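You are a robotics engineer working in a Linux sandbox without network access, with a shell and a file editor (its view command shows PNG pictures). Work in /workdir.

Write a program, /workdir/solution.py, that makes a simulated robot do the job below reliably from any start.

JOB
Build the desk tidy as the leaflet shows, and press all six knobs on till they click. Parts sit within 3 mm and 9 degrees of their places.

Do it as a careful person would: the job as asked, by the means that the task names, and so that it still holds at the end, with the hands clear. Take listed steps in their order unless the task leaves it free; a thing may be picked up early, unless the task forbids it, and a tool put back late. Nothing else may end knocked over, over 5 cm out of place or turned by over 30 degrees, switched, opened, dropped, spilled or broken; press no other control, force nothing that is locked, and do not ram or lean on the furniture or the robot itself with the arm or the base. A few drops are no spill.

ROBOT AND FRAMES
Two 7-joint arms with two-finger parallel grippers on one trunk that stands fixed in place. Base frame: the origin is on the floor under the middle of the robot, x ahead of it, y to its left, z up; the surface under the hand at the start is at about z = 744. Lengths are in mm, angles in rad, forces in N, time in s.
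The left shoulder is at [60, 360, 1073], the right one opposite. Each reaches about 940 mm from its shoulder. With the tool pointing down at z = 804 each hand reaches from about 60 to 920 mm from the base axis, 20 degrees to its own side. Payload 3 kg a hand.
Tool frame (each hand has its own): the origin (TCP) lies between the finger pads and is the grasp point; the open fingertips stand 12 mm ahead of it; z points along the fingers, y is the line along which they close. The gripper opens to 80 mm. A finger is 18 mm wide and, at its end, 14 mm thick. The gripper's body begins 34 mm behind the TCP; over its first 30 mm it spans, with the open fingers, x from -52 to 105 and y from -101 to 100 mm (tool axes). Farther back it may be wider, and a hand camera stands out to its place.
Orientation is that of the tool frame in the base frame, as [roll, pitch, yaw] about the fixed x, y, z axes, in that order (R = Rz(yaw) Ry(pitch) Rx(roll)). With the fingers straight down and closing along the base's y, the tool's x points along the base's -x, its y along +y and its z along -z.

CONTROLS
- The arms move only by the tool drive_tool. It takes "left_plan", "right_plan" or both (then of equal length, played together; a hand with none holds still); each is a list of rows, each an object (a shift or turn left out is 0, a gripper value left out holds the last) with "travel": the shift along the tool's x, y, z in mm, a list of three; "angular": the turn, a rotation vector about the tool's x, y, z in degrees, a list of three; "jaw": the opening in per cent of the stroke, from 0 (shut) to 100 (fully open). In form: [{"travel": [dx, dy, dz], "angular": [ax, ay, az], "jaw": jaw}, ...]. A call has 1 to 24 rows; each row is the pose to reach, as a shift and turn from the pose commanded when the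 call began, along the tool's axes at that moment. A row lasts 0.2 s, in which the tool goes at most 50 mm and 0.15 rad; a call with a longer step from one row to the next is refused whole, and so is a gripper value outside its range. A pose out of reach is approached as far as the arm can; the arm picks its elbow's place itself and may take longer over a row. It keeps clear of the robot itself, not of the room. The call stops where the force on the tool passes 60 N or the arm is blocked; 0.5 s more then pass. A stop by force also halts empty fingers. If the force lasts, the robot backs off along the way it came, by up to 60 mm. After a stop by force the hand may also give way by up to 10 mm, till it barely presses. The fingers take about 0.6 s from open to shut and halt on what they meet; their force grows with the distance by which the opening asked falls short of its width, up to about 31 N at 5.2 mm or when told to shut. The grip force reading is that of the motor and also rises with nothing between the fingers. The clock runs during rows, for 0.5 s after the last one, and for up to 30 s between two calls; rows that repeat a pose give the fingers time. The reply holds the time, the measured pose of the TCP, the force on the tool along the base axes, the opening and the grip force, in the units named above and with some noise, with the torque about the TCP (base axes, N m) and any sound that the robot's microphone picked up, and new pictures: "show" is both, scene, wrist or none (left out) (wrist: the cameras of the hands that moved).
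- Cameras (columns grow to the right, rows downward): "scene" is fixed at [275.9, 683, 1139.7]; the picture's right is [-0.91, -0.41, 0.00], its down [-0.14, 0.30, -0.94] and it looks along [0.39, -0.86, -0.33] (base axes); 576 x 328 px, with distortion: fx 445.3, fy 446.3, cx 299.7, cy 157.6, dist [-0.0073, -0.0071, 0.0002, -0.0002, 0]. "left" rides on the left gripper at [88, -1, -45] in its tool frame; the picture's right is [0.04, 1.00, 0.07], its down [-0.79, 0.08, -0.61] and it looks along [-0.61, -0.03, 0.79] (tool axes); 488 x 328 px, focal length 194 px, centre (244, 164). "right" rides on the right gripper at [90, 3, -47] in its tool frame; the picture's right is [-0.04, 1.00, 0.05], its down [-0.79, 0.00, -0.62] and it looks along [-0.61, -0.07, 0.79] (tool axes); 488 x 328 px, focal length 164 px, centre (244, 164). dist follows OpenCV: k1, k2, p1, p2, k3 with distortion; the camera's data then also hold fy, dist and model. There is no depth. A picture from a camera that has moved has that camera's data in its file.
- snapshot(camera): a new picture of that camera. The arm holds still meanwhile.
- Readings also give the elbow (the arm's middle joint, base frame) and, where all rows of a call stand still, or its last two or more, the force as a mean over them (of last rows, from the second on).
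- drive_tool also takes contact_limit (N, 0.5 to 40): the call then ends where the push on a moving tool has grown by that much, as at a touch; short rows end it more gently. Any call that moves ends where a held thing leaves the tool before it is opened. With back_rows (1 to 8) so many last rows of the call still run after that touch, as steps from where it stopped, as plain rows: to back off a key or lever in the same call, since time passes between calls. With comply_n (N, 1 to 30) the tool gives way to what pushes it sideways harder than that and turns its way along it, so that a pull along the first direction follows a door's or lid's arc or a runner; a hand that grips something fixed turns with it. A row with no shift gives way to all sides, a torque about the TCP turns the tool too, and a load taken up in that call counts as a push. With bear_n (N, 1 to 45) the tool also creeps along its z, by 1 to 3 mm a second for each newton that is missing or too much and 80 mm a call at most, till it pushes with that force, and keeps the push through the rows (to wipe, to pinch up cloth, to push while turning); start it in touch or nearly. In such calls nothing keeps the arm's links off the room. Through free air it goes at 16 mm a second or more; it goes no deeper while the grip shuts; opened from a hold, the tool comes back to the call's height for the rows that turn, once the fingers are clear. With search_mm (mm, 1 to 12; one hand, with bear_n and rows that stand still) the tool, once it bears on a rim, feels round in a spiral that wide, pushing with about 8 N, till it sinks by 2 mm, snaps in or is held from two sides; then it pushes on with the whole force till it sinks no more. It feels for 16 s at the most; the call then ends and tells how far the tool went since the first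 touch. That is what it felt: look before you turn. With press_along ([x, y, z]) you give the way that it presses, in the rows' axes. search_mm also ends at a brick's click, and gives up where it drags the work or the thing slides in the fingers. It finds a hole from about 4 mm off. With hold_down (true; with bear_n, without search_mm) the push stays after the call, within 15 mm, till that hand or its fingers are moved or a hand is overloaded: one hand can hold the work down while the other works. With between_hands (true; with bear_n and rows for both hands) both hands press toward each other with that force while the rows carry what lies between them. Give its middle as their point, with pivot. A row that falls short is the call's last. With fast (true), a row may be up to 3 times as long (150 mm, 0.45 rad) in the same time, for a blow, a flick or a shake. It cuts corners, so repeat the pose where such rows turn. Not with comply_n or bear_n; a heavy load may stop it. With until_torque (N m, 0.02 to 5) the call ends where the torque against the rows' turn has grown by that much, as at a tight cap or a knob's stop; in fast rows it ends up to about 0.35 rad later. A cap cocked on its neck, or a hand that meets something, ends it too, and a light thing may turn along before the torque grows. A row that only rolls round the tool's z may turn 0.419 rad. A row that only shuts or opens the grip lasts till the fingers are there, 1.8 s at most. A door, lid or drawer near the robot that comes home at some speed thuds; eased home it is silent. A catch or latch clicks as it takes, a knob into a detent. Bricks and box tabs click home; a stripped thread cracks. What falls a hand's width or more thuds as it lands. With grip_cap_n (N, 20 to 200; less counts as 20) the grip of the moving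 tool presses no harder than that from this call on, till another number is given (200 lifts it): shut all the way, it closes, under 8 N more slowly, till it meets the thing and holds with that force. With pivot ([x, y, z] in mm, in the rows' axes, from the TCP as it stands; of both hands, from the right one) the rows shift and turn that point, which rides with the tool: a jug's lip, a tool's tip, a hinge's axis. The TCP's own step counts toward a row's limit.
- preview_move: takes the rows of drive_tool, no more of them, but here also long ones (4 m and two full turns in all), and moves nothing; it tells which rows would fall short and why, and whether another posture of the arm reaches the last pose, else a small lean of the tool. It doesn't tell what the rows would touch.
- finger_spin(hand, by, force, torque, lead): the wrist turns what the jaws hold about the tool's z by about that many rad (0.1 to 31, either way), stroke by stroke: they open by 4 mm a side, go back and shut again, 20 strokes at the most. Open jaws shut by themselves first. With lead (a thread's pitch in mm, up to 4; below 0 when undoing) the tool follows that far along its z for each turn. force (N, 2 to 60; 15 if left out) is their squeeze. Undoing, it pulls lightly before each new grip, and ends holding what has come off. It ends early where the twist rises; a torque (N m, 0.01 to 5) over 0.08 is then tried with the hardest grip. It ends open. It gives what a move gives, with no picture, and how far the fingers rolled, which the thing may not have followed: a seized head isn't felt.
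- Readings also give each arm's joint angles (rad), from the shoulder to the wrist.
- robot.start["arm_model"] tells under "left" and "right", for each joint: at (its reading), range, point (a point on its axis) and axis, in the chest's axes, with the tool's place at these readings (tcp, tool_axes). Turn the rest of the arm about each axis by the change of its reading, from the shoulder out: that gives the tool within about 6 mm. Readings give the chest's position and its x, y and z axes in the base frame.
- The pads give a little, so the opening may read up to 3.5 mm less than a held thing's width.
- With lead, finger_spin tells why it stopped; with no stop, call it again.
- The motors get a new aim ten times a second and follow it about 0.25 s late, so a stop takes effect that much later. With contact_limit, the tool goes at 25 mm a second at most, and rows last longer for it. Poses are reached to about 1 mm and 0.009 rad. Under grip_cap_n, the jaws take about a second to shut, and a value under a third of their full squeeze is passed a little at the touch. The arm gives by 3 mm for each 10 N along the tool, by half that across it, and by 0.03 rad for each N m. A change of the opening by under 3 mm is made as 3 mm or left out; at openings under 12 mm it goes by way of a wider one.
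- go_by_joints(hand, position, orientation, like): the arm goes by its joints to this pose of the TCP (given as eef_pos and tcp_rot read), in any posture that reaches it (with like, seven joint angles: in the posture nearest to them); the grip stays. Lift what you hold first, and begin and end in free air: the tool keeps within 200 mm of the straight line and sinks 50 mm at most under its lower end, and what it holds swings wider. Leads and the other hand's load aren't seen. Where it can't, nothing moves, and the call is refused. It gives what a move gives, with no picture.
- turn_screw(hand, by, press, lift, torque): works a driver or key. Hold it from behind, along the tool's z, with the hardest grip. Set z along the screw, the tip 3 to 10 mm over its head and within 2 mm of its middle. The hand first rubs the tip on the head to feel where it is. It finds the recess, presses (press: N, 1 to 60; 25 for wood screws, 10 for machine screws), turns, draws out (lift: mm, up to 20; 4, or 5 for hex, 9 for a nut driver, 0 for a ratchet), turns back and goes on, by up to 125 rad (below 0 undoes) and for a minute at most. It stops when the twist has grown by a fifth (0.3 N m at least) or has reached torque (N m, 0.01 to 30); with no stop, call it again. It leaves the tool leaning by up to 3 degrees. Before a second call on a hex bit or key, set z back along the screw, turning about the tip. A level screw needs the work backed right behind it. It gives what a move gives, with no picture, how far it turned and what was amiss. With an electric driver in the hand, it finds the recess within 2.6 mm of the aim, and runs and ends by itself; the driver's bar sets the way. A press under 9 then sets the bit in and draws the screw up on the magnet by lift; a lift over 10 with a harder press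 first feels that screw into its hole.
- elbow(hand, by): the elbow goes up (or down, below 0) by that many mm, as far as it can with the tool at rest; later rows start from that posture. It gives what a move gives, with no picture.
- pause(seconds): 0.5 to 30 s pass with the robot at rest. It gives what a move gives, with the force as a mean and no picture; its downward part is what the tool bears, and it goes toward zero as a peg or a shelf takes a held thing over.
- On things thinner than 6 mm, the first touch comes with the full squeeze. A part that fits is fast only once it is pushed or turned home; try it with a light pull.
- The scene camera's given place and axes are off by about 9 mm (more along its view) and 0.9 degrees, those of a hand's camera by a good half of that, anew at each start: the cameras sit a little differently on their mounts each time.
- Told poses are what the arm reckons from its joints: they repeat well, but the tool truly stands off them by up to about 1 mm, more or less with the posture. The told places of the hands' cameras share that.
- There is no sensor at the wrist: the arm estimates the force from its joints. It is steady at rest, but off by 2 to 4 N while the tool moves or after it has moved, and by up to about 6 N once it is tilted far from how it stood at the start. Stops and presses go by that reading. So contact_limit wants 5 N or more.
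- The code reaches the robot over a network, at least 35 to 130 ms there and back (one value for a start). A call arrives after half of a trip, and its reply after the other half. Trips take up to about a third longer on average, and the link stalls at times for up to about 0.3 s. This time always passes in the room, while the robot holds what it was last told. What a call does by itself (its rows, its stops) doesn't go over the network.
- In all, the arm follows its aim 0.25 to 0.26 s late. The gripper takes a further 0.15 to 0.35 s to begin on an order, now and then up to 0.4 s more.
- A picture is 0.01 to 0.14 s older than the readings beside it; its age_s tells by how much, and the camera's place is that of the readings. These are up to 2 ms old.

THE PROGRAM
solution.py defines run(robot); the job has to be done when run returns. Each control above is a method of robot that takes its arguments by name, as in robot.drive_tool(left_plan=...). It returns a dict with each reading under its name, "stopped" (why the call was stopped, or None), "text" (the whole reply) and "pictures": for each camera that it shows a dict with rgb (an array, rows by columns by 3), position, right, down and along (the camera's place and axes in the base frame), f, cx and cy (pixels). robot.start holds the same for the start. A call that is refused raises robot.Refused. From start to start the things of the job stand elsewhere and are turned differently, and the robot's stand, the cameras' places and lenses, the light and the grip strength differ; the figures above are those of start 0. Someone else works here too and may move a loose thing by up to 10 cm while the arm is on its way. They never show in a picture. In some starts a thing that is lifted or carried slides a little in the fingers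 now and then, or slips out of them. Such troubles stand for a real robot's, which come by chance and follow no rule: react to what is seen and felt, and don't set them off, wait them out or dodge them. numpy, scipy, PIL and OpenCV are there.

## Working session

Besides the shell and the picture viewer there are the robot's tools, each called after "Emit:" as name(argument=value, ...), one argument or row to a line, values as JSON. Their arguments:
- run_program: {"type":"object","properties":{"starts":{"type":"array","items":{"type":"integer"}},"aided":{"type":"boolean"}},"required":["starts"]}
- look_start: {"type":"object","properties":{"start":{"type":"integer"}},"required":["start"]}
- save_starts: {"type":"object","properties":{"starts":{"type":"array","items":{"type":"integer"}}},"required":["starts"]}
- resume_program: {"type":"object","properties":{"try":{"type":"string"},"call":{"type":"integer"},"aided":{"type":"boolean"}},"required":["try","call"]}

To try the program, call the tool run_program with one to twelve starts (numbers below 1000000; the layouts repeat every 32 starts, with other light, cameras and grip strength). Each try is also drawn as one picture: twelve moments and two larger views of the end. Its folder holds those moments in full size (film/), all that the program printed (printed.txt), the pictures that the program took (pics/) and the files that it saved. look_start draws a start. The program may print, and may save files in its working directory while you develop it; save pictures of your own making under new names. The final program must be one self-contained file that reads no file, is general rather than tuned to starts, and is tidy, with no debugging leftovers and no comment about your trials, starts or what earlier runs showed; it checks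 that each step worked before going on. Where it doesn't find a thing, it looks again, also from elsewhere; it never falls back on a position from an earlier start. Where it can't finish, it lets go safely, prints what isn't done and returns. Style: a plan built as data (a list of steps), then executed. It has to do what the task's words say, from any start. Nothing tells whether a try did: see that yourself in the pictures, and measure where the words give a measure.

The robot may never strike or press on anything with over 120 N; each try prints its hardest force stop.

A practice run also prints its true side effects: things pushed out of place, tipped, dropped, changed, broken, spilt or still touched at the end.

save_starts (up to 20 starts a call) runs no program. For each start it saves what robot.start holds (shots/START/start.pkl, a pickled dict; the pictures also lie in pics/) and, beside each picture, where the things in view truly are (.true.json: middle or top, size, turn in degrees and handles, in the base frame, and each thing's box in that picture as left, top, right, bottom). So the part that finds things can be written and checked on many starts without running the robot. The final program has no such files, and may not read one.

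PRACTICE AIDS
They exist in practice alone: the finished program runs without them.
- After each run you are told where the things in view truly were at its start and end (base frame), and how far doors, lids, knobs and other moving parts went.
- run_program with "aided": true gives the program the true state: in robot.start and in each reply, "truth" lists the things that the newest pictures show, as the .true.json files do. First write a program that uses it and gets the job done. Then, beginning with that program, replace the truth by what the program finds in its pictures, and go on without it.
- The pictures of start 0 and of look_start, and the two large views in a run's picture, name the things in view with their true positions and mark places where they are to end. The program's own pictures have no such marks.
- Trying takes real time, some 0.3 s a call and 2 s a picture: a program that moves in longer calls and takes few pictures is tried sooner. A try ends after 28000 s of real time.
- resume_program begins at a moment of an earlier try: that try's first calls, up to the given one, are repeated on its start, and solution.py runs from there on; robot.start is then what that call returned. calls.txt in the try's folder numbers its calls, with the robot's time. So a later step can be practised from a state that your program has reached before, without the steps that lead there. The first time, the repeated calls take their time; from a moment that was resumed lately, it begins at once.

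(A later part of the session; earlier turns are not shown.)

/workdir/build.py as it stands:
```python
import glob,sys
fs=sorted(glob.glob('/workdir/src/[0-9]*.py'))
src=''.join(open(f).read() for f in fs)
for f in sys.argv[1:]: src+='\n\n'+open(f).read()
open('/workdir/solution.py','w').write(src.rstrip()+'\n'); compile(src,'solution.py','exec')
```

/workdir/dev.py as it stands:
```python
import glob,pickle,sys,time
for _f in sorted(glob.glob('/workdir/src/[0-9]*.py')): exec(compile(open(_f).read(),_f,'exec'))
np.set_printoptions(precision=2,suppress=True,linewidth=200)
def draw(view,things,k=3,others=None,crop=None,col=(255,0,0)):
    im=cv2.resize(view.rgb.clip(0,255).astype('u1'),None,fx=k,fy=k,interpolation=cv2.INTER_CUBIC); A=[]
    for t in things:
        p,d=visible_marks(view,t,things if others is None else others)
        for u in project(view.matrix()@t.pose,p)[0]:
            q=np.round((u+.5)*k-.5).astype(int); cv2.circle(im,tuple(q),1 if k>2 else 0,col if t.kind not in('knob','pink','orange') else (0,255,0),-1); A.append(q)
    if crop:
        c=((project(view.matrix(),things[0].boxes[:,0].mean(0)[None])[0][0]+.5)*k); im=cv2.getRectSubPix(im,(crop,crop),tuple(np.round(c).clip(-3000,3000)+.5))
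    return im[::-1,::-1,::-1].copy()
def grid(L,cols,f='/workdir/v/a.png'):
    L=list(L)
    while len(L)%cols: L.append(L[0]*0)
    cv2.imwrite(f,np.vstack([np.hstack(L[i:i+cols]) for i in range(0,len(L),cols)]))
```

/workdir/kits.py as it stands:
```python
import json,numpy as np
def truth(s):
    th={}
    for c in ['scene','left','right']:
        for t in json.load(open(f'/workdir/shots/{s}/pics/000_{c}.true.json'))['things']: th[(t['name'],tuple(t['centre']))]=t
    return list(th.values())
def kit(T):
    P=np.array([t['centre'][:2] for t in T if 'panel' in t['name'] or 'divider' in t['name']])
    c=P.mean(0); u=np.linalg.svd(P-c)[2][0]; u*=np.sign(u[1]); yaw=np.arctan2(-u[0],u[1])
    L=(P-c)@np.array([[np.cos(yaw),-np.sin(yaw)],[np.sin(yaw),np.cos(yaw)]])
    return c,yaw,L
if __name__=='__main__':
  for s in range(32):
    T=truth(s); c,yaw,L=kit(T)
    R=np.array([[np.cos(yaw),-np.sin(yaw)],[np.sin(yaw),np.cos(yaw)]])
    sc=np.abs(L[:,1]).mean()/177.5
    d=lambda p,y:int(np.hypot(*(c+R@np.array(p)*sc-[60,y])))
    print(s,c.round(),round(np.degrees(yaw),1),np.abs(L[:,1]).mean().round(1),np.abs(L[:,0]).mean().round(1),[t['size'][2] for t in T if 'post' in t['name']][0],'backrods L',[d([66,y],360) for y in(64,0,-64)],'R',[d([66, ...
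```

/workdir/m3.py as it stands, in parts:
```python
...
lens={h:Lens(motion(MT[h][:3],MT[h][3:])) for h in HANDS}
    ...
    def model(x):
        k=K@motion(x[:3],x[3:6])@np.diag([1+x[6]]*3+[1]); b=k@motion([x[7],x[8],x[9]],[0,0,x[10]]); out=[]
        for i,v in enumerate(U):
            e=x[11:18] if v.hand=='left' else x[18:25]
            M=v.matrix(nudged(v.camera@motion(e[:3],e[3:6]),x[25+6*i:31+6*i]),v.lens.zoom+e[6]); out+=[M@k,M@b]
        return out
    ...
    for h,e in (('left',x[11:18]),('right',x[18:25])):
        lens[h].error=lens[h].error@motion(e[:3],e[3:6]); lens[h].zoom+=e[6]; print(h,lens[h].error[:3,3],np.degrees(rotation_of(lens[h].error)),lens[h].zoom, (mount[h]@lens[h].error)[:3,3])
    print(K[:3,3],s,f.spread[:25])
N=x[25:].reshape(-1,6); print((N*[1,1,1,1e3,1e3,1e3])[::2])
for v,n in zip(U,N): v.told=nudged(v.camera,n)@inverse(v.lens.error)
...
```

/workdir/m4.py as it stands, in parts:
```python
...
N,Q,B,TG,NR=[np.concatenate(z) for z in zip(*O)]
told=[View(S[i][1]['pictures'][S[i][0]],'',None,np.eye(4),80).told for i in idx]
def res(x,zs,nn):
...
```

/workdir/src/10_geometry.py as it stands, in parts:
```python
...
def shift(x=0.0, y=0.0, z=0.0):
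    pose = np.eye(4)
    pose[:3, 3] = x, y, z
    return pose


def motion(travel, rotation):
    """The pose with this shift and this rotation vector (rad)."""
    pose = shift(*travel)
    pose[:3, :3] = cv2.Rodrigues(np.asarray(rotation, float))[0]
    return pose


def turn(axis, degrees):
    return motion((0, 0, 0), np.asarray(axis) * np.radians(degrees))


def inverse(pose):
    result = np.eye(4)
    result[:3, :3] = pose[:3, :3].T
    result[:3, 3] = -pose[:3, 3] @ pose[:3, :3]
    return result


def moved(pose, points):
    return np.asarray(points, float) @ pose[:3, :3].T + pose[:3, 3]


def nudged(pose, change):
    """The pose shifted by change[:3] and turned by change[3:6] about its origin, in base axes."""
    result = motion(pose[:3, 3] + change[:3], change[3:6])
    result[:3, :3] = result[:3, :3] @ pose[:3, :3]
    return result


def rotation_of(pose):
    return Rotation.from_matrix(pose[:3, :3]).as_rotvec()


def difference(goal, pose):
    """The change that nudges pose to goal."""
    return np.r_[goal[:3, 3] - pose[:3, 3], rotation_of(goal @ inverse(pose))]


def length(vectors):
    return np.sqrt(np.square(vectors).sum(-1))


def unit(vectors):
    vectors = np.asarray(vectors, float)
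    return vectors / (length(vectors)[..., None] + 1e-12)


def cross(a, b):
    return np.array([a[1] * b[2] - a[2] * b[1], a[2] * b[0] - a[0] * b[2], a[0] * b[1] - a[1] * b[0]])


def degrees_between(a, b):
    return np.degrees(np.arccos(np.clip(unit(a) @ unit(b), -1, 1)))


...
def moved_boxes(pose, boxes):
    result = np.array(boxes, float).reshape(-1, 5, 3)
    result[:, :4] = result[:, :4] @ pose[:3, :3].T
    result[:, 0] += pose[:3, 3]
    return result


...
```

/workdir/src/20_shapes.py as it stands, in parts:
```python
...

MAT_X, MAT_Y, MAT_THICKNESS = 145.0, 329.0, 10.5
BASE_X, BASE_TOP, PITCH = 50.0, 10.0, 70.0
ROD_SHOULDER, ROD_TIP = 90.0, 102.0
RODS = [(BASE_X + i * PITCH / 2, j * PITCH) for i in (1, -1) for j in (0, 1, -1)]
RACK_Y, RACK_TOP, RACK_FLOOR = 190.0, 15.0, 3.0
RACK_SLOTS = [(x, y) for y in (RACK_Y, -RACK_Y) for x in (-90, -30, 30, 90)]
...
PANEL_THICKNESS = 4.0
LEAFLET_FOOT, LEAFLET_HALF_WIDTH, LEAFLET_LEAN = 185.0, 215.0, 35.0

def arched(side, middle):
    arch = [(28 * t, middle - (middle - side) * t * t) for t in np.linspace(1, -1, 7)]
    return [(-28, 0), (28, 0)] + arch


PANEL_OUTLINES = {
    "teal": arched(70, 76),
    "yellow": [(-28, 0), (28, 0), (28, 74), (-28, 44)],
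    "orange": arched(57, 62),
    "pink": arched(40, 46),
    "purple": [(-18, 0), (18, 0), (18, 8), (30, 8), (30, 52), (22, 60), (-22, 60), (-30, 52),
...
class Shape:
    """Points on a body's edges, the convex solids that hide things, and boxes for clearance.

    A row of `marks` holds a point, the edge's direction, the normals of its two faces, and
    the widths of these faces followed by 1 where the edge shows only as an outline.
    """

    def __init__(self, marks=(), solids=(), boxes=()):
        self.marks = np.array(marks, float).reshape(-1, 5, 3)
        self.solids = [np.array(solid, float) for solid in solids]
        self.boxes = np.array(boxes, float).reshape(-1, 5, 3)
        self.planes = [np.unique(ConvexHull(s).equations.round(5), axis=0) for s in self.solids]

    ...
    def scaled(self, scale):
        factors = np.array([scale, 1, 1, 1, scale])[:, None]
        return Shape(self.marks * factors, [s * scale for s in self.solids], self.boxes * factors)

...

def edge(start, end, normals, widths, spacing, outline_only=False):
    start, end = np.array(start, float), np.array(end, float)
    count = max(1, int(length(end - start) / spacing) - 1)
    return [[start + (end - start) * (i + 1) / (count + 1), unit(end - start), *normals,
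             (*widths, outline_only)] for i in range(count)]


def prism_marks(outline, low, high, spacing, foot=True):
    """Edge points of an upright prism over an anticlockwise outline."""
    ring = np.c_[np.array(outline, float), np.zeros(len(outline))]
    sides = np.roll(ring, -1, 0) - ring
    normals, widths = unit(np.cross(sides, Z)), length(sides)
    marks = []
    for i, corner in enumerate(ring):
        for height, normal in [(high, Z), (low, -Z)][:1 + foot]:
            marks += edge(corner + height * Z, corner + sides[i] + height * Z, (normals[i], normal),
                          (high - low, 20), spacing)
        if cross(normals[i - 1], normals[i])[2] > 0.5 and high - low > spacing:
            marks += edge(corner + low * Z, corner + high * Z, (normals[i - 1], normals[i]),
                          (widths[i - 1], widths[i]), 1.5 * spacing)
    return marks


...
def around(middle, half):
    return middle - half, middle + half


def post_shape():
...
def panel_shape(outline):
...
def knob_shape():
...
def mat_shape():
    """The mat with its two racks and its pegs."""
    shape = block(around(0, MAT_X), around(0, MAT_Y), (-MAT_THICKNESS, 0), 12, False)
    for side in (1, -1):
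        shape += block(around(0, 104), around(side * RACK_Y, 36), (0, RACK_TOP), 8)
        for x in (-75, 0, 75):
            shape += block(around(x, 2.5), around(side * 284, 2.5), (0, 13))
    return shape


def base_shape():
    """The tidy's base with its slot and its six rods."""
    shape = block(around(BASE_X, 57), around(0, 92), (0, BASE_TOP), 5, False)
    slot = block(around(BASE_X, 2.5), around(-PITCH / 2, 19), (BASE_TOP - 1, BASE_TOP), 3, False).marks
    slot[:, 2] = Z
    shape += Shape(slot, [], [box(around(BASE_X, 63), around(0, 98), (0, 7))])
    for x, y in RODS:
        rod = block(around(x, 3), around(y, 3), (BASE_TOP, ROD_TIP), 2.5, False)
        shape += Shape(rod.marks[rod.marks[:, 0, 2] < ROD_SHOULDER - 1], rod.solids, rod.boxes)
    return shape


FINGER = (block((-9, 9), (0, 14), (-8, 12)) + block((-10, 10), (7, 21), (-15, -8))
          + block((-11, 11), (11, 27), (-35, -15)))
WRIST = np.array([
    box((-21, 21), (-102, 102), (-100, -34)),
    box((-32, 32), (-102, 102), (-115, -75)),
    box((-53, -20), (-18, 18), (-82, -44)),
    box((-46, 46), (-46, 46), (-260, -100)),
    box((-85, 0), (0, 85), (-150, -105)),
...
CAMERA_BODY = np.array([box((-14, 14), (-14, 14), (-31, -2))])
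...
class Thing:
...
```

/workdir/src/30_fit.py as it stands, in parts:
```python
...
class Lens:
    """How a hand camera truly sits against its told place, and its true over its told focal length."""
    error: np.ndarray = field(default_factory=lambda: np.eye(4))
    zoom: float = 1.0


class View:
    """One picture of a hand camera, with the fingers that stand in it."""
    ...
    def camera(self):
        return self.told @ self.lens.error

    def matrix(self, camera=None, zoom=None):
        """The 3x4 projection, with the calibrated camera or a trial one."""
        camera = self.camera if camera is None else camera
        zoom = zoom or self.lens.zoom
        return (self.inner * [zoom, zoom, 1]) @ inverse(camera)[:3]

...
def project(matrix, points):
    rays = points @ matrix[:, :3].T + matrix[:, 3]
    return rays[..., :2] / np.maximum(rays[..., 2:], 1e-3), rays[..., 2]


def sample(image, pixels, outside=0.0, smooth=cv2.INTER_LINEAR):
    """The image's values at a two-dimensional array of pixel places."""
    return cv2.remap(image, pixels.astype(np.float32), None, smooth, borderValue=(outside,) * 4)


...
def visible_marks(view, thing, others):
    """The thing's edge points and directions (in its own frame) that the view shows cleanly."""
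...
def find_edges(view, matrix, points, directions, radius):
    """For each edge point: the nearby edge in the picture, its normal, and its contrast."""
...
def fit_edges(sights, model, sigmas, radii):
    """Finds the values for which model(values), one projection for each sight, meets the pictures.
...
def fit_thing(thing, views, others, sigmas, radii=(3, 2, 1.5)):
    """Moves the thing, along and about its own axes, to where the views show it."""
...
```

```bash
cd /workdir; python3 - <<'E'
import re
p='src/20_shapes.py'; t=open(p).read()
t=t.replace('145.0, 329.0, 10.5','144.5, 329.1, 10.5').replace('50.0, 10.0, 70.0','50.0, 11.7, 70.0').replace('ROD_SHOULDER, ROD_TIP = 90.0, 102.0','ROD_SHOULDER, ROD_TIP = 89.7, 101.7').replace('190.0, 15.0, 3.0','190.0, 15.7, 2.7').replace('around(0, 104), around(side','around(0, 104.7), around(side').replace('around(BASE_X, 2.5), around(-PITCH / 2, 19)','around(BASE_X, 2.2), around(-PITCH / 2, 18.6)').replace('around(x, 3), around(y, 3)','around(x, 2.9), around(y, 2.9)')
t=t.replace('''    the widths of these faces followed by 1 where the edge shows only as an outline.''','''    the widths of these faces.''').replace(', spacing, outline_only=False)',', spacing)').replace('(*widths, outline_only)','(*widths, 0)')
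open(p,'w').write(t)
p='src/30_fit.py'; t=open(p).read()
t=t.replace('''against its told place, and its true over its told focal length."""''','''against its told place."""''').replace('    zoom: float = 1.0\n','').replace('camera=None, zoom=None','camera=None').replace('''        camera = self.camera if camera is None else camera
        zoom = zoom or self.lens.zoom
        return (self.inner * [zoom, zoom, 1]) @ inverse(camera)[:3]''','''        return self.inner @ inverse(self.camera if camera is None else camera)[:3]''')
open(p,'w').write(t)
t=open('m3.py').read()
t=t.replace(',v.lens.zoom+e[6])',')').replace(' lens[h].zoom+=e[6];','').replace('lens[h].zoom, ','').replace("print((N*[1,1,1,1e3,1e3,1e3])[::2])","print((N*[1,1,1,1e3,1e3,1e3]).std(0))").replace(',f.spread[:25]','')
t=t[:t.index('grid(')]
open('m3.py','w').write(t)
E
python3 m3.py | tail -5; cat > m5.py <<'E'
from dev import *
from kits import truth
import collections
V,K,s,mount=pickle.load(open('c1/cal.pkl','rb'))
U=[V[i] for i in list(range(24))+list(range(29,50))]
T=[Thing('mat',mat_shape().scaled(s),K),Thing('base',base_shape().scaled(s),K)]
for t in truth(1):
    k=t['name'].split()[0]; P=shift(*t['centre'])@turn(Z,t['yaw'])
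    if k=='grooved':
        if t['tilt']==0: T.append(Thing('post',post_shape().scaled(s),P))
    elif k=='raspberry': T.append(Thing('knob',knob_shape().scaled(s),P))
    else: P[2,3]=K[2,3]+RACK_FLOOR*s; T.append(Thing(k,panel_shape(PANEL_OUTLINES[k]).scaled(s),P))
for p in ([-63,-63,8.5],[-131,-72,8.5],[-38,314,8.5]): T.append(Thing('knob',knob_shape().scaled(s),K@shift(*(np.array(p)*s))))
acc=collections.defaultdict(lambda:[np.eye(3)*.05,np.zeros(3),0]); KN=[]
for t in T[2:]:
    vs=[v for v in U if length(v.camera[:3,3]-t.position)<260]
    for _ in range(2): f=fit_thing(t,vs,T,[2,2,.001 if t.kind in PANEL_OUTLINES else 2,.02,.02,.05] if t.kind!='knob' else [3,3,3,1e-4,1e-4,1e-4])
    L=inverse(K)@t.pose; print(t.kind,len(vs),L[:3,3]/s,L[:2,2]*1000,round(np.degrees(np.arctan2(L[1,0],L[0,0])),1),round(f.agreement,2),f.count)
    for v in vs:
        p,d=visible_marks(v,t,T)
        if not len(p): continue
        M=v.matrix()@t.pose; tg,nr,c=find_edges(v,M,p,d,2); px=project(M,p)[0]; r=((tg-px)*nr).sum(1)
        J=np.array([((project(M,p+.01*e)[0]-px)*nr).sum(1)*100 for e in np.eye(3)]).T
        for i in np.flatnonzero((c>10)&(abs(r)<1.3)):
            q=p[i]/s; j=J[i]*s
            if t.kind=='knob':
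                rad=unit(q*[1,1,0]); KN.append((np.hypot(*q[:2]),q[2],j@rad,j[2],r[i])); continue
            if t.kind=='post': j=j*np.sign(q); q=abs(q); dd=abs(d[i]); o=[0,1,2] if (q*(1-dd))[0]>=(q*(1-dd))[1] else [1,0,2]; j=j[o]; key=tuple((q*(1-dd))[o].round(1).tolist())
            else:
                m=np.sign(q)*[t.kind!='yellow',1,0]+[t.kind=='yellow',0,1]; j=j*m; q=q*m
                key=(round(q[0]),'side') if abs(d[i][2])>.99 else (int(q[0]//9.34),'top')
            a=acc[(t.kind,str(key))]; a[0]+=np.outer(j,j); a[1]+=j*r[i]; a[2]+=1
for k,a in sorted(acc.items()):
    if a[2]>20: print(k,np.linalg.solve(a[0],a[1]),a[2])
KN=np.array(KN); n=KN[:,2:4]; sg=np.sign((n*KN[:,:2]).sum(1)); n=n*sg[:,None]; ang=np.degrees(np.arctan2(n[:,1],n[:,0])); sup=(unit(n)*KN[:,:2]).sum(1)+KN[:,4]*sg/length(n)
print([(a,round(float(np.median(sup[abs(ang-a)<3])),2),round(float(np.median((KN[:,4]*sg/length(n))[abs(ang-a)<3])),2)) for a in range(-60,70,8) if (abs(ang-a)<3).sum()>5])
E
python3 m5.py
```

```text
1.4652693271636963 0.9343849 18471 [-0.    0.    0.02] [ 0.01 -0.    0.01 -0.01] base [ 0.09 -0.04 -0.08] 0.06980938214274296
left [-0.39 -1.52 -7.7 ] [-0.35  0.05 -0.47] [ 93.65   2.89 -50.05]
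right [3.37 5.86 4.1 ] [0.15 0.27 0.17] [ 83.92   4.94 -43.23]
[596.56  -5.06 754.55] 0.93936114925345
[0.18 0.16 0.15 0.43 0.34 0.3 ]
post 16 [-160.67   72.4    29.03] [ 2.34 -2.05] 73.6 0.92 951
post 6 [-108.95  304.97   39.34] [-1.64 -4.65] -14.5 0.95 233
post 5 [106.2  300.71  39.23] [-2.12  0.52] -125.4 0.96 552
post 6 [ -66.75 -306.56   39.4 ] [-4.18  1.51] 96.1 0.95 619
post 2 [ 127.93 -280.94   39.11] [-2.31  1.33] -107.2 0.99 124
teal 9 [-29.95 190.     2.57] [1.   5.67] 90.1 0.93 233
teal 9 [ -28.33 -189.97    2.86] [-22.06  -6.46] -90.0 0.93 288
yellow 9 [ 31.04 189.73   2.54] [-19.48   7.56] -89.3 0.98 343
yellow 5 [ 91.26 189.83   2.51] [-23.22   3.03] -89.0 0.93 174
orange 12 [ -89.21 -189.74    2.9 ] [-12.13 -11.56] -90.5 0.78 399
purple 7 [  30.63 -189.88    2.83] [-11.21  -3.  ] -89.9 0.93 290
pink 8 [-90.07 190.09   2.61] [ 3.49 -6.85] -90.1 0.94 141
pink 4 [  91.11 -189.99    2.8 ] [-23.04  -8.72] 90.2 0.94 96
knob 15 [-170.15   24.47   -1.68] [0.56 0.76] 48.0 0.99 476
knob 12 [-178.6   145.83   -1.74] [0.56 0.76] 49.0 1.0 360
knob 20 [-64.18 -64.82   8.7 ] [0. 0.] 0.0 1.0 800
knob 18 [-131.62  -73.94    8.75] [0. 0.] -0.0 0.98 653
knob 6 [-36.27 314.53   8.68] [-0. -0.] 0.0 1.0 216
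('orange', "(0, 'top')") [-0.02 -0.02 -0.28] 58
('orange', "(1, 'top')") [-0.08 -0.01 -0.46] 50
('orange', "(2, 'top')") [-0.2  -0.02 -0.8 ] 52
('orange', "(28, 'side')") [-0.15 -0.17  0.  ] 221
('pink', "(0, 'top')") [ 0.01 -0.13  0.09] 58
('pink', "(1, 'top')") [-0.   -0.09 -0.01] 44
('pink', "(2, 'top')") [-0.25 -0.14 -0.06] 54
('pink', "(28, 'side')") [-0.27  0.1  -0.  ] 81
('post', '(11.0, 0.0, 39.8)') [-0.06 -0.   -0.04] 465
('post', '(11.0, 11.0, 0.0)') [-0.1  -0.11  0.  ] 756
('post', '(11.0, 2.6, 0.0)') [-0.14  0.03 -0.  ] 910
('post', '(2.6, 0.0, 39.8)') [ 0.05  0.   -0.01] 204
('post', '(6.5, 0.0, 39.8)') [-0.01  0.    0.01] 100
('purple', "(0, 'top')") [-0.   -0.17 -0.02] 67
('purple', "(1, 'top')") [ 0.   -0.11  0.01] 50
('purple', "(2, 'top')") [-0.43 -0.15 -0.16] 52
('purple', "(30, 'side')") [-0.26  0.07  0.  ] 101
('teal', "(0, 'top')") [ 0.   -0.07  0.01] 82
('teal', "(1, 'top')") [-0.   -0.06 -0.01] 75
('teal', "(2, 'top')") [-0.13 -0.07 -0.15] 79
('teal', "(28, 'side')") [-0.16 -0.05  0.  ] 278
('yellow', "(-1, 'top')") [ 0.03 -0.1  -0.05] 44
('yellow', "(-2, 'top')") [ 0.06 -0.08 -0.1 ] 44
('yellow', "(-28, 'side')") [ 0.13 -0.19  0.  ] 53
('yellow', "(-3, 'top')") [ 0.49 -0.1   0.26] 52
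('yellow', "(0, 'top')") [ 0.05 -0.07 -0.09] 44
('yellow', "(1, 'top')") [-0.04 -0.1   0.07] 54
('yellow', "(2, 'top')") [ 0.06 -0.08 -0.14] 71
('yellow', "(28, 'side')") [-0.11 -0.03 -0.  ] 152
[(-44, 13.4, -0.42), (-36, 13.53, -0.34), (-28, 13.35, -0.3), (-20, 12.93, -0.28), (-12, 12.24, -0.24), (-4, 11.37, -0.11), (4, 11.03, -0.08), (12, 11.07, -0.17), (20, 11.01, -0.15), (28, 11.08, -0.09), (36, 10.94, -0.26), (44, 10.6, -0.42), (52, 10.11, -0.62)]
```

```bash
cd /workdir; cat > m6.py <<'E'
from dev import *
from kits import truth,kit
V,K,s,mount=pickle.load(open('c1/cal.pkl','rb'))
from scipy.optimize import minimize
def P(x):
    a,b=np.meshgrid(np.arange(-180,180,1.5),np.arange(10,130,1.5)); return moved(K,s*np.stack([x[0]+b*np.sin(np.radians(x[1])),a,-10.5+b*np.cos(np.radians(x[1]))],-1))
def cost(x):
    L=[]
    for i in (0,3,4,5,6,7,8,9,10):
        g=sample(V[i].rgb.mean(2),project(V[i].matrix(),P(x))[0],np.nan); L.append(np.clip(g-cv2.GaussianBlur(g,(0,0),3),-20,20))
    return -np.nansum(np.nansum(L,0)**2)/1e6
b=min(((cost((x,a)),x,a) for x in range(186,215,3) for a in range(26,48,2))); print(b); o=minimize(cost,b[1:],method='Nelder-Mead'); print(o.x)
L=[]
for n in range(32):
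    T=truth(n); c,yaw,Lc=kit(T); sc=abs(Lc[:,1]).mean()/190; z=[t for t in T if 'teal' in t['name']][0]['centre'][2]-40.6*sc
    Kn=shift(*c,z)@turn(Z,np.degrees(yaw)); p=pickle.load(open(f'shots/{n}/start.pkl','rb'))['pictures']['scene']; v=View(p,'s',Lens(),np.eye(4),80)
    a,b=np.meshgrid(np.arange(260,-260,-2.5),np.arange(380,-20,-2.5)); x=o.x
    im=sample(v.rgb,project(v.matrix(),moved(Kn,sc*np.stack([x[0]+b*np.sin(np.radians(x[1])),a,-10.5+b*np.cos(np.radians(x[1]))],-1)))[0])[...,::-1].astype('u1').copy()
    cv2.rectangle(im,(int(45/2.5),int(60/2.5)),(int(475/2.5),int(380/2.5)),(0,0,255)); cv2.putText(im,f'{n} {sc:.2f}',(2,12),0,.45,(0,0,255)); L.append(im)
    print(n,' '.join(str((moved(inverse(Kn),t['centre'])/sc).round().astype(int)[:2].tolist())+('t%d/%d'%(t['tilt'],t['yaw']-np.degrees(yaw)) if t['tilt'] else '') for t in T if 'post' in t['name'] and (t['tilt'] or moved(inverse(Kn),t['centre'])[0]>100 and abs(moved(inverse(Kn),t['centre'])[1])<250 or abs(moved(inverse(Kn),t['centre'])[1])>350)).replace(', ',','),end='; ')
grid(L,8)
E
python3 m6.py
```

```text
(np.float32(-98.04829), 204, 36)
[204.53  34.92]
0 [128,112] [203,-260]t90/-49; 1 [-200,-147]t90/-71; 2 [54,377] [165,236] [198,39]t90/91; 3 [171,145] [-89,-371] [136,-388]t90/15; 4 [184,26]t83/61; 5 ; 6 [68,-360] [117,-131]; 7 [216,317]t90/-79; 8 [55,-363] [200,-182]t90/84; 9 [192,64]t57/-184; 10 [-77,390]t90/-14 [-4,399]t90/-33; 11 [49,-362] [159,-60]; 12 [-60,392]t90/3 [190,25]t90/-90 [216,-288]t90/90; 13 [217,227]t90/81; 14 [169,-41]; 15 ; 16 [-64,386] [125,206]; 17 [168,-223]; 18 [65,-390]t90/0; 19 [162,2] [95,-399]t90/-27; 20 [-113,-362] [38,-393]t90/6; 21 [136,68]; 22 [163,179] [21,-393]t90/-33; 23 [160,238] [93,-366] [164,-58]; 24 [165,183] [132,-125]; 25 [168,135] [134,-102]; 26 [185,144]t84/-90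 [123,-233]; 27 [164,-30]; 28 [124,242] [96,-365] [128,-216]; 29 [138,265] [75,-387] [197,-144]t90/-40; 30 [-186,172]t90/24 [166,186] [135,-20]; 31 [129,254] [184,-30]t75/-99; 
```

View /workdir/v/a.png

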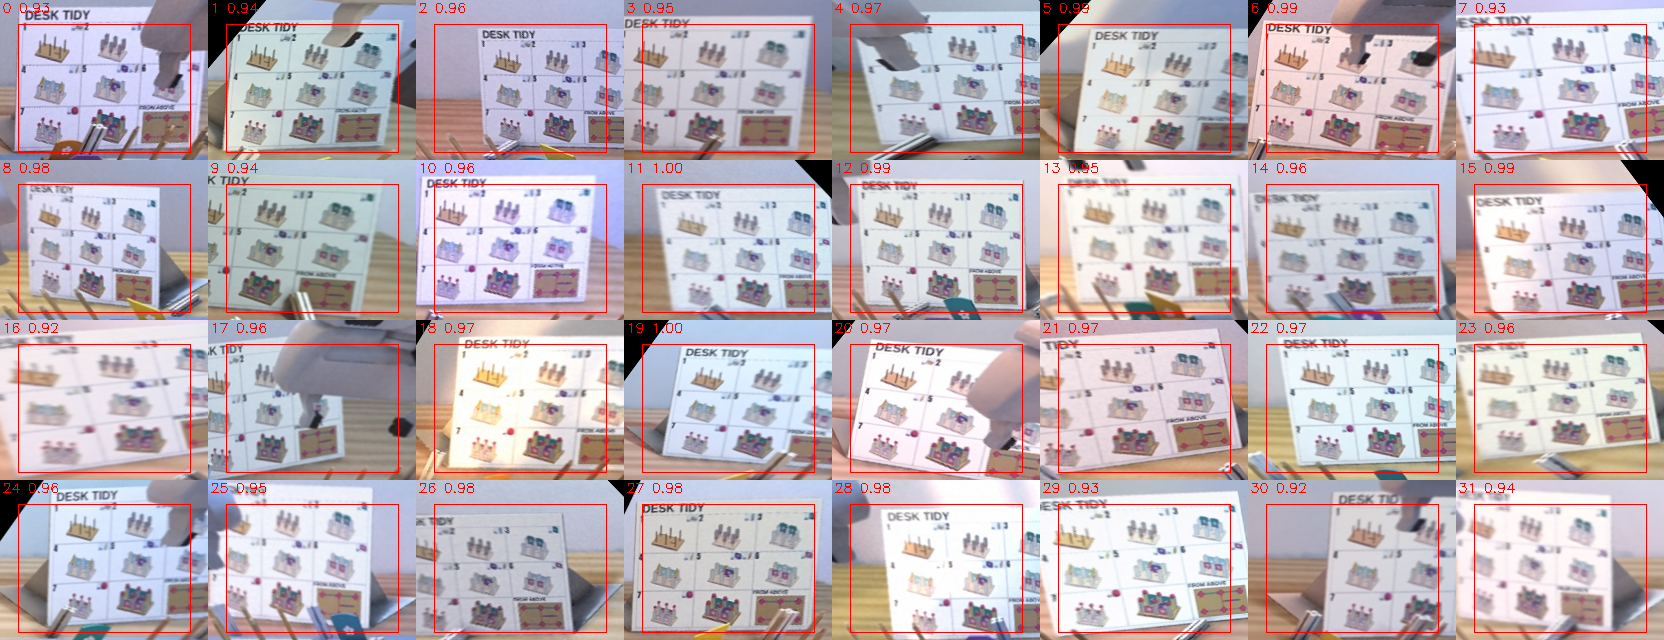

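```bash
cd /workdir
python3 - <<'E'
p='/workdir/src/20_shapes.py'; t=open(p).read()
t=t.replace('arched(57, 62)','arched(56, 62)').replace('LEAFLET_FOOT, LEAFLET_HALF_WIDTH, LEAFLET_LEAN = 185.0, 215.0, 35.0','LEAFLET_WIDTH, LEAFLET_HEIGHT, LEAFLET_LEAN = 430.0, 360.0, 35.0')
open(p,'w').write(t)
E
cat > src/40_arms.py <<'E'
# ---------------------------------------------------------------- the arms

DOWN = np.diag([-1.0, 1, -1, 1])
SHOULDER = {hand: np.array([60.0, 360.0 * SIDE[hand], 1073.0]) for hand in HANDS}
UPPER_ARM, FOREARM, WRIST_OFFSET, TOOL_LENGTH = 326.6, 392.8, 88.0, 207.0
FULL_STRETCH = 711.0
STROKE = 80.0
ROW_TRAVEL, ROW_TURN, ROWS_PER_CALL = 42.0, 0.13, 24
REST = {hand: shift(380, 500 * SIDE[hand], 1040) @ DOWN for hand in HANDS}


@dataclass
class Posture:
    """An estimate, with the elbow up, of how the arm stands at a pose; angles in degrees."""
    wrist: np.ndarray
    forearm: np.ndarray
    stretch: float
    swivel: float
    bend: float
    roll: float

    @property
    def strain(self):
        """0 for an easy posture, more toward the joints' ends, infinite beyond them."""
        if not (270 < self.stretch < FULL_STRETCH and abs(self.swivel) < 115
                and 14 < self.bend < 150 and -195 < self.roll < 105):
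            return np.inf
        return (max(0, self.stretch - 680) / 25 + max(0, abs(self.swivel) - 60) / 50
                + max(0, 28 - self.bend) / 15 + max(0, abs(self.roll + 45) - 120) / 30)


def posture(hand, pose):
    axis = pose[:3, 2]
    flange = pose[:3, 3] - TOOL_LENGTH * axis - SHOULDER[hand]
    forearm = unit(unit(flange) - 0.5 * Z)
    for _ in range(4):
        offset = unit(forearm - (forearm @ axis) * axis)
        wrist = flange - WRIST_OFFSET * offset
        stretch = length(wrist)
        cosine = (FOREARM ** 2 + stretch ** 2 - UPPER_ARM ** 2) / (2 * FOREARM * stretch)
        dip = np.arccos(min(1.0, cosine)) + np.radians(12.1)
        level = unit(cross(Z, wrist))
        forearm = (np.cos(dip) * wrist - np.sin(dip) * cross(wrist, level)) / stretch
    swivel = np.arctan2(offset @ level, offset @ cross(forearm, level))
    roll = np.arctan2(-offset @ pose[:3, 1], -offset @ pose[:3, 0])
    return Posture(wrist + SHOULDER[hand], forearm, stretch, np.degrees(swivel),
                   degrees_between(forearm, axis), SIDE[hand] * np.degrees(roll))


def within_reach(hand, pose, stretch=FULL_STRETCH - 1):
    """The pose, drawn level toward the shoulder as far as the arm's length asks."""
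    for _ in range(3):
        stance = posture(hand, pose)
        if stance.stretch <= stretch:
            break
        pose = shift(*unit((SHOULDER[hand] - stance.wrist)[:2]) * (stance.stretch - stretch + 0.2)) @ pose
    return pose


def straight(start, goal, step=ROW_TRAVEL):
    """Poses from the start (left out) to the goal, one for each row."""
    change = difference(goal, start)
    count = int(max(length(change[:3]) / step, length(change[3:]) / ROW_TURN)) + 1
    return [nudged(start, change * (i + 1) / count) for i in range(count)]


def sweep(hand, start, goal):
    """Poses from the start (left out) to the goal that roll the wrist the way its joint allows."""
    def lean_and_heading(pose):
        lean = unit(cross(-Z, pose[:3, 2])) * np.arccos(np.clip(-pose[2, 2], -1, 1))
        upright = motion((0, 0, 0), -lean) @ pose @ DOWN
        heading = np.degrees(np.arctan2(upright[1, 0], upright[0, 0]))
        stance = posture(hand, pose)
        expected = np.degrees(np.arctan2(stance.forearm[1], stance.forearm[0])) + SIDE[hand] * joint_roll(stance)
        return np.r_[pose[:3, 3], lean, heading + 360 * round((expected - heading) / 360)]

    first, last = lean_and_heading(start), lean_and_heading(goal)
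    change = last - first
    angle = np.hypot(length(change[3:6]), np.radians(change[6]))
    count = int(1.05 * max(length(change[:3]) / ROW_TRAVEL, angle / ROW_TURN)) + 1
    between = [first + change * i / count for i in range(1, count)]
    return [within_reach(hand, motion(v[:3], v[3:6]) @ turn(Z, v[6]) @ DOWN) for v in between] + [goal]


class Arms:
    """The robot's controls in terms of poses in the base frame."""

    def __init__(self, robot):
        self.robot, self.reading = robot, robot.start
        self.aim = {hand: self.pose(hand) for hand in HANDS}
        self.lens = {hand: Lens() for hand in HANDS}
        self.mount = {}

    def pose(self, hand):
        pose = shift(*self.reading[f"{hand}_eef_pos"])
        pose[:3, :3] = Rotation.from_euler("xyz", self.reading[f"{hand}_tcp_rot"]).as_matrix()
        return pose

    def gap(self, hand):
        return self.reading[f"{hand}_finger_gap"]

    def force(self, hand):
        return np.array(self.reading[f"{hand}_ft_force"], float)

    def boxes(self, hand, gap):
        """The hand's boxes in the tool's frame."""
        fingers = [moved_boxes(turn(Z, a) @ shift(y=gap / 2), FINGER.boxes) for a in (0, 180)]
        return np.vstack([*fingers, WRIST, moved_boxes(self.mount[hand] @ self.lens[hand].error, CAMERA_BODY)])

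    def look(self, hand):
        picture = self.robot.snapshot(camera=hand)["pictures"][hand]
        view = View(picture, hand, self.lens[hand], self.pose(hand), self.gap(hand))
        self.mount.setdefault(hand, inverse(view.tool) @ view.told)
        return view

    def rows(self, hand, poses):
        steps = [inverse(self.aim[hand]) @ pose for pose in poses]
        return [{"travel": s[:3, 3].tolist(), "angular": np.degrees(rotation_of(s)).tolist()} for s in steps]

    def drive(self, hand, waypoints, step=ROW_TRAVEL, gap=None, settle=1, **options):
        """Goes through the waypoints, and returns why the robot stopped early, if it did."""
        poses = [self.aim[hand]]
        for waypoint in waypoints:
            poses += straight(poses[-1], waypoint, step)
        poses = poses[1:] + poses[-1:] * settle
        for first in range(0, len(poses), ROWS_PER_CALL):
            batch = poses[first:first + ROWS_PER_CALL]
            rows = self.rows(hand, batch)
            if gap is not None:
                rows[0]["jaw"] = float(np.clip(100 * gap / STROKE, 0, 100))
            self.reading = self.robot.drive_tool(**{f"{hand}_plan": rows}, **options)
            self.aim[hand] = batch[-1]
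            miss = difference(self.aim[hand], self.pose(hand))
            short = length(miss[:3]) > 4 + 0.35 * length(self.force(hand)) or length(miss[3:]) > 0.06
            if self.reading["stopped"] or short or "bear_n" in options:
                self.aim[hand] = self.pose(hand)
                return self.reading["stopped"] or "fell short"
        return None

    def set_gap(self, hand, gap):
        self.drive(hand, [], gap=gap, settle=2)
        return self.gap(hand)


E
python3 - <<'E'
p='/workdir/src/40_arms.py'; t=open(p).read()
t=t.replace("SIDE[hand] * np.degrees(roll))","(SIDE[hand] * np.degrees(roll) + 225) % 360 - 225)").replace("joint_roll(stance)","stance.roll")
open(p,'w').write(t)
E
cat > src/50_find.py <<'E'
# ---------------------------------------------------------------- finding the kit

TABLE_HEIGHT = 744.0


def plane(pose, xs, ys):
    """A grid of points on the pose's xy plane, rows along x."""
    x, y = np.meshgrid(xs, ys, indexing="ij")
    return moved(pose, np.stack([x, y, 0 * x], -1)).astype(np.float32)


def free_pixels(view, things=()):
    """1 where the picture shows neither the hand nor any of the things."""
    mask = np.ones(view.rgb.shape[:2], np.float32)
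    for thing in [*view.fingers, *things]:
        matrix = view.matrix() @ thing.pose
        for solid in thing.shape.solids:
            pixels, depth = project(matrix, solid)
            if depth.min() > 5:
                cv2.fillConvexPoly(mask, cv2.convexHull(pixels.round().astype(np.int32)), 0)
    return mask


def rough_kit(views):
    """The kit's pose to about a centimetre, from the pattern of the blue mat, and how well it fits."""
    cell = 5.0
    xs, ys = np.arange(150, 1100, cell), np.arange(-800, 800, cell)
    ground = plane(shift(z=TABLE_HEIGHT + MAT_THICKNESS), xs, ys)
    total, count = 0, 0
    for view in views:
        logs = np.log(view.rgb + 12)
        pixels = project(view.matrix(), ground)[0]
        blue, seen = sample(logs[..., 2] - logs[..., 0], pixels), sample(free_pixels(view), pixels)
        blue -= cv2.blur(blue * seen, (41, 41)) / (cv2.blur(seen, (41, 41)) + 1e-3)
        total, count = total + seen * np.clip(blue, -0.3, 0.3), count + seen
    picture = (total / (count + 0.5)).astype(np.float32)
    us, vs = np.arange(-260, 261, cell), np.arange(-400, 401, cell)
    matches = []
    for heading in np.arange(-36, 36.1, 1.5):
        x, y, _ = np.moveaxis(plane(turn(Z, -heading), us, vs), -1, 0) / 0.96
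        rack = (abs(x) < 105) & (abs(abs(y) - RACK_Y) < 36)
        base = (abs(x - BASE_X) < 57) & (abs(y) < 92)
        mat = (abs(x) < MAT_X) & (abs(y) < MAT_Y) & ~rack & ~base
        area = (abs(x) < MAT_X + 40) & (abs(y) < MAT_Y + 50)
        pattern = ((mat - mat[area].mean()) * area).astype(np.float32)
        _, score, _, (j, i) = cv2.minMaxLoc(cv2.matchTemplate(picture, pattern, cv2.TM_CCORR))
        pose = shift(xs[i] - us[0], ys[j] - vs[0], TABLE_HEIGHT + MAT_THICKNESS) @ turn(Z, heading)
        matches.append((pose, score / abs(pattern).sum()))
    return max(matches, key=lambda match: match[1])


def calibrate(views, kit, rounds):
    """Fits the kit's pose and scale and both cameras' mounts; returns pose, scale and the last fit."""
    scale, nominal = 0.96, mat_shape() + base_shape()
    lenses = {view.hand: view.lens for view in views}
    for radii in rounds:
        whole = Thing("kit", nominal.scaled(scale), kit)
        sights = [(view, *visible_marks(view, whole, [])) for view in views]

        def model(values):
            pose = kit @ motion(values[:3], values[3:6]) @ np.diag([1 + values[6]] * 3 + [1])
            changes = values[7:].reshape(-1, 6)
            errors = {hand: motion(change[:3], change[3:]) for hand, change in zip(HANDS, changes)}
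            return [view.matrix(shift(*slack) @ view.camera @ errors[view.hand]) @ pose
                    for view, slack in zip(views, values[19:].reshape(-1, 3))]

        slack = [0.25] * (6 * ((len(views) + 1) // 2))
        fit = fit_edges(sights, model, [15, 15, 15, 0.001, 0.001, 0.05, 0.04] + 2 * ([4] * 3 + [0.007] * 3) + slack, radii)
        kit, scale = kit @ motion(fit.values[:3], fit.values[3:6]), scale * (1 + fit.values[6])
        for hand, change in zip(HANDS, fit.values[7:19].reshape(2, 6)):
            lenses[hand].error = lenses[hand].error @ motion(change[:3], change[3:])
    return kit, scale, fit


E
cat > t_collect.py <<'E'
import pickle,time
SURVEY = [(-130, 330, 165, 0, 20), (10, 430, 165, 30, 20), (150, 330, 165, 0, 10), (130, 270, 160, -150, 10),
          (120, 90, 150, -170, 10), (20, 70, 135, -170, 0), (20, 70, 135, -85, 0), (20, 70, 135, 0, 0), (20, 70, 135, 70, 0),
          (10, 90, 150, 60, 35), (-120, 90, 160, 0, 35), (-90, 130, 150, -100, 35), (110, 170, 160, -20, 5), (-40, 200, 260, 0, 10)]
def run(robot):
    a=Arms(robot); V=[a.look(h) for h in HANDS]; t=time.time()
    for h in sorted(HANDS,key=lambda h:-SIDE[h]*a.pose(h)[1,3])[::-1]:
        print(a.drive(h,sweep(h,a.aim[h],shift(540,230*SIDE[h],1030)@turn(Y,15)@DOWN),settle=2))
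    V+=[a.look(h) for h in HANDS]
    K,sc=rough_kit(V); print(K[:3,3],sc)
    for h in HANDS:
        a.drive(OTHER[h],sweep(OTHER[h],a.aim[OTHER[h]],REST[OTHER[h]]),settle=0)
        for x,y,z,hd,dip in SURVEY:
            g=within_reach(h,K@shift(x,y*SIDE[h],z)@turn(Z,hd*SIDE[h])@turn(Y,dip)@DOWN,700); p=posture(h,g)
            if p.strain>1e9: print('skip',p); continue
            r=a.drive(h,sweep(h,a.aim[h],g),settle=2); V.append(a.look(h))
            print(h,r,np.round([p.stretch,p.swivel,p.bend,p.roll]),np.degrees(a.reading[h+'_joint angles']).round(),difference(g,a.pose(h))[:3].round(1))
    out=[dict(hand=v.hand,tool=v.tool,told=v.told,inner=v.inner,rgb=v.rgb.astype('u1')) for v in V]
    pickle.dump((out,a.reading.get('truth')),open('survey.pkl','wb')); print(time.time()-t); print(' '*2500)
E
python3 build.py t_collect.py
```

```text
(no output)
```

Emit:
run_program(
  starts=[127,105],
  aided=true,
)

```text
start 127: the program ran to its end; ended at 90 s after 61 calls; force stops 0; side effects: none; picture: runs/007_start127/film.png
truly, at the start (base frame, mm): grooved post middle [711.0, 238.0, 771.0], turned -75.0 degrees; grooved post middle [629.0, -37.0, 780.0], turned -105.0 degrees; grooved post middle [883.0, 89.0, 780.0], turned 111.0 degrees; grooved post middle [597.0, -436.0, 771.0], turned -136.0 degrees; grooved post middle [636.0, -171.0, 780.0], turned 169.0 degrees; grooved post middle [867.0, -175.0, 753.0], turned -106.0 degrees; teal tidy panel middle [723.0, 68.0, 781.0], turned 76.0 degrees; teal tidy panel middle [635.0, -277.0, 781.0], turned -104.0 degrees; yellow tidy panel middle [689.0, -291.0, 781.0], turned 76.0 degrees; yellow tidy panel middle [778.0, 54.0, 781.0], turned 76.0 degrees; orange tidy panel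 middle [669.0, 82.0, 775.0], turned 76.0 degrees; purple divider middle [832.0, 40.0, 774.0], turned 76.0 degrees; pink tidy panel middle [580.0, -263.0, 767.0], turned 76.0 degrees; pink tidy panel middle [743.0, -305.0, 767.0], turned 76.0 degrees; raspberry knob middle [668.0, 230.0, 741.0], turned 11.0 degrees; raspberry knob middle [593.0, -45.0, 751.0], turned -120.0 degrees
truly, at the end (base frame, mm): grooved post middle [711.0, 238.0, 771.0], turned -75.0 degrees; grooved post middle [629.0, -37.0, 780.0], turned -105.0 degrees; grooved post middle [883.0, 89.0, 780.0], turned 111.0 degrees; grooved post middle [597.0, -436.0, 771.0], turned -136.0 degrees; grooved post middle [636.0, -171.0, 780.0], turned 169.0 degrees; grooved post middle [867.0, -175.0, 753.0], turned -106.0 degrees; teal tidy panel middle [723.0, 68.0, 781.0], turned 76.0 degrees; teal tidy panel middle [635.0, -277.0, 781.0], turned -104.0 degrees; yellow tidy panel middle [689.0, -291.0, 781.0], turned 76.0 degrees; yellow tidy panel middle [778.0, 54.0, 781.0], turned 76.0 degrees; orange tidy panel middle [669.0, 82.0, 775.0], turned 76.0 degrees; purple divider middle [832.0, 40.0, 774.0], turned 76.0 degrees; pink tidy panel middle [580.0, -263.0, 767.0], turned 76.0 degrees; pink tidy panel middle [743.0, -305.0, 767.0], turned 76.0 degrees; raspberry knob middle [668.0, 230.0, 741.0], turned 11.0 degrees; raspberry knob middle [593.0, -45.0, 751.0], turned -120.0 degrees

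start 105: the program ran to its end; ended at 97 s after 64 calls; force stops 0; side effects: none; picture: runs/007_start105/film.png
truly, at the start (base frame, mm): grooved post middle [448.0, 82.0, 782.0], turned 96.0 degrees; grooved post middle [533.0, 166.0, 792.0], turned 82.0 degrees; grooved post middle [625.0, 405.0, 792.0], turned 42.0 degrees; grooved post middle [480.0, 9.0, 782.0], turned -73.0 degrees; grooved post middle [716.0, -155.0, 792.0], turned 148.0 degrees; grooved post middle [764.0, 209.0, 768.0], turned -171.0 degrees; teal tidy panel middle [596.0, 282.0, 793.0], turned -75.0 degrees; teal tidy panel middle [651.0, 296.0, 793.0], turned -75.0 degrees; yellow tidy panel middle [631.0, -79.0, 792.0], turned -75.0 degrees; yellow tidy panel middle [741.0, -51.0, 792.0], turned 105.0 degrees; orange tidy panel middle [541.0, 268.0, 786.0], turned 105.0 degrees; purple divider middle [486.0, 253.0, 786.0], turned -75.0 degrees; pink tidy panel middle [576.0, -94.0, 779.0], turned 105.0 degrees; pink tidy panel middle [686.0, -65.0, 779.0], turned 105.0 degrees; raspberry knob middle [403.0, 256.0, 753.0], turned -162.0 degrees; raspberry knob middle [557.0, 403.0, 762.0], turned -164.0 degrees
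truly, at the end (base frame, mm): grooved post middle [448.0, 82.0, 782.0], turned 96.0 degrees; grooved post middle [533.0, 166.0, 792.0], turned 82.0 degrees; grooved post middle [625.0, 405.0, 792.0], turned 42.0 degrees; grooved post middle [480.0, 9.0, 782.0], turned -73.0 degrees; grooved post middle [716.0, -155.0, 792.0], turned 148.0 degrees; grooved post middle [764.0, 209.0, 768.0], turned -171.0 degrees; teal tidy panel middle [596.0, 282.0, 793.0], turned -75.0 degrees; teal tidy panel middle [651.0, 296.0, 793.0], turned -75.0 degrees; yellow tidy panel middle [631.0, -79.0, 792.0], turned -75.0 degrees; yellow tidy panel middle [741.0, -51.0, 792.0], turned 105.0 degrees; orange tidy panel middle [541.0, 268.0, 786.0], turned 105.0 degrees; purple divider middle [486.0, 253.0, 786.0], turned -75.0 degrees; pink tidy panel middle [576.0, -94.0, 779.0], turned 105.0 degrees; pink tidy panel middle [686.0, -65.0, 779.0], turned 105.0 degrees; raspberry knob middle [403.0, 256.0, 753.0], turned -162.0 degrees; raspberry knob middle [557.0, 403.0, 762.0], turned -164.0 degrees
```

```bash
cd /workdir; head -33 runs/*start127/printed.txt | cut -c1-200; grep -v "None" runs/*start105/printed.txt | cut -c1-200
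```

```text
None
None
[ 700.  -120.   754.5] 0.14117634
left None [605.  -1.  75.  -2.] [12. 32.  1. 93. -1. 75. -2.] [0.4 0.1 0. ]
skip Posture(wrist=array([ 755.10806293,  318.96021245, 1142.73827003]), forearm=array([ 0.9462241 , -0.0558659 , -0.31865176]), stretch=np.float64(699.802050310195), swivel=np.float64(-173.6611692724
left None [700.  -0.  81.  -2.] [12. 55.  1. 54. -1. 81. -2.] [-0.5  0.3  0. ]
left None [ 700.   -6.   60. -144.] [   7.   60.   20.   52.  -26.   63. -138.] [-0.1  0.1 -0.4]
left None [ 700.   -5.   58. -154.] [  17.   62.   24.   52.  -28.   62. -145.] [ 0.3  0.2 -0.1]
left None [ 700.   -0.   68. -153.] [  18.   61.   26.   54.  -25.   70. -144.] [ 0.5  0.5 -0.5]
left None [700.  -0.  68. -68.] [ 24.  60.  14.  53. -13.  68. -64.] [ 0.3  0.2 -0.2]
left None [700.  -0.  68.  17.] [31. 58.  2. 54. -1. 67. 17.] [ 0.1  0.1 -0.7]
left None [700.  -0.  68.  87.] [36. 59. -8. 54.  8. 68. 84.] [ 0.2  0.1 -0.6]
left None [700.  32.  84.  60.] [19. 59.  7. 54. 26. 83. 61.] [ 0.   0.5 -0.9]
skip Posture(wrist=array([ 660.69386985,    7.26061673, 1132.82314492]), forearm=array([ 0.81241248, -0.47706476, -0.33525389]), stretch=np.float64(699.1687968239623), swivel=np.float64(-170.937728412
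left None [613. -38.  66. -57.] [ 32.  38.   6.  90. -42.  68. -56.] [ 0.1  0.3 -0.3]
left None [700.  -1.  75. -11.] [21. 56.  6. 54. -6. 75. -9.] [0.9 0.7 0.1]
left None [677.   1.  84.   7.] [20. 40.  4. 66. -1. 84.  8.] [0.5 0.1 0.2]
right None [425.  -3.  60.   6.] [ -4.   4.  -3. 135.   3.  60.   6.] [-0.6 -0.5  0.7]
right None [552.  -9.  68.  20.] [-12.  24. -10. 107.  13.  69.  17.] [-0.2  1.  -0.2]
right None [662.  -1.  73.   5.] [-7. 44. -4. 73.  4. 72.  3.] [ 0.1 -0.1  0. ]
right None [ 585.   10.   42. -132.] [ -19.   34.   19.   97.  -24.   45. -123.] [-0.6 -0.1 -0.1]
right None [ 627.    8.   46. -139.] [  -8.   43.   23.   85.  -28.   49. -129.] [0.2 0.5 0. ]
right None [ 575.    0.   47. -140.] [ -11.   36.   29.  100.  -22.   50. -127.] [ 0.1 -0.2 -0.3]
right None [575.   0.  47. -55.] [  2.  33.  14. 101. -10.  48. -50.] [-0.1  0.1  0.1]
right None [575.   0.  47.  30.] [ 16.  32.  -1. 101.   1.  47.  29.] [ 0.2  0.1 -0.5]
right None [575.   0.  47. 100.] [ 27.  33. -14. 101.  10.  47.  94.] [0.  0.  0.1]
right None [579. -40.  62.  57.] [  4.  32.   2. 100.  39.  61.  57.] [-0.3 -0.  -0.4]
right None [563. -17.  81.  22.] [  9.  27.   6. 105.  14.  80.  24.] [-0.3  0.5 -0.1]
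right None [513.  34.  66. -41.] [ 15.  21.  10. 116. -37.  67. -39.] [0.1 0.2 0.1]
right None [637.   0.  63.  -1.] [ 1. 40.  4. 82. -3. 63.  0.] [-0.3  0.3  0.5]
right None [524.  -4.  67.  18.] [  2.   9.   3. 114.   3.  67.  18.] [0.4 0.5 0.5]
79.72046852111816
                                                                                                                                                                                                        
[615.  110.  754.5] 0.16784418
86.29201173782349
                                                                                                                                                                                                        
```

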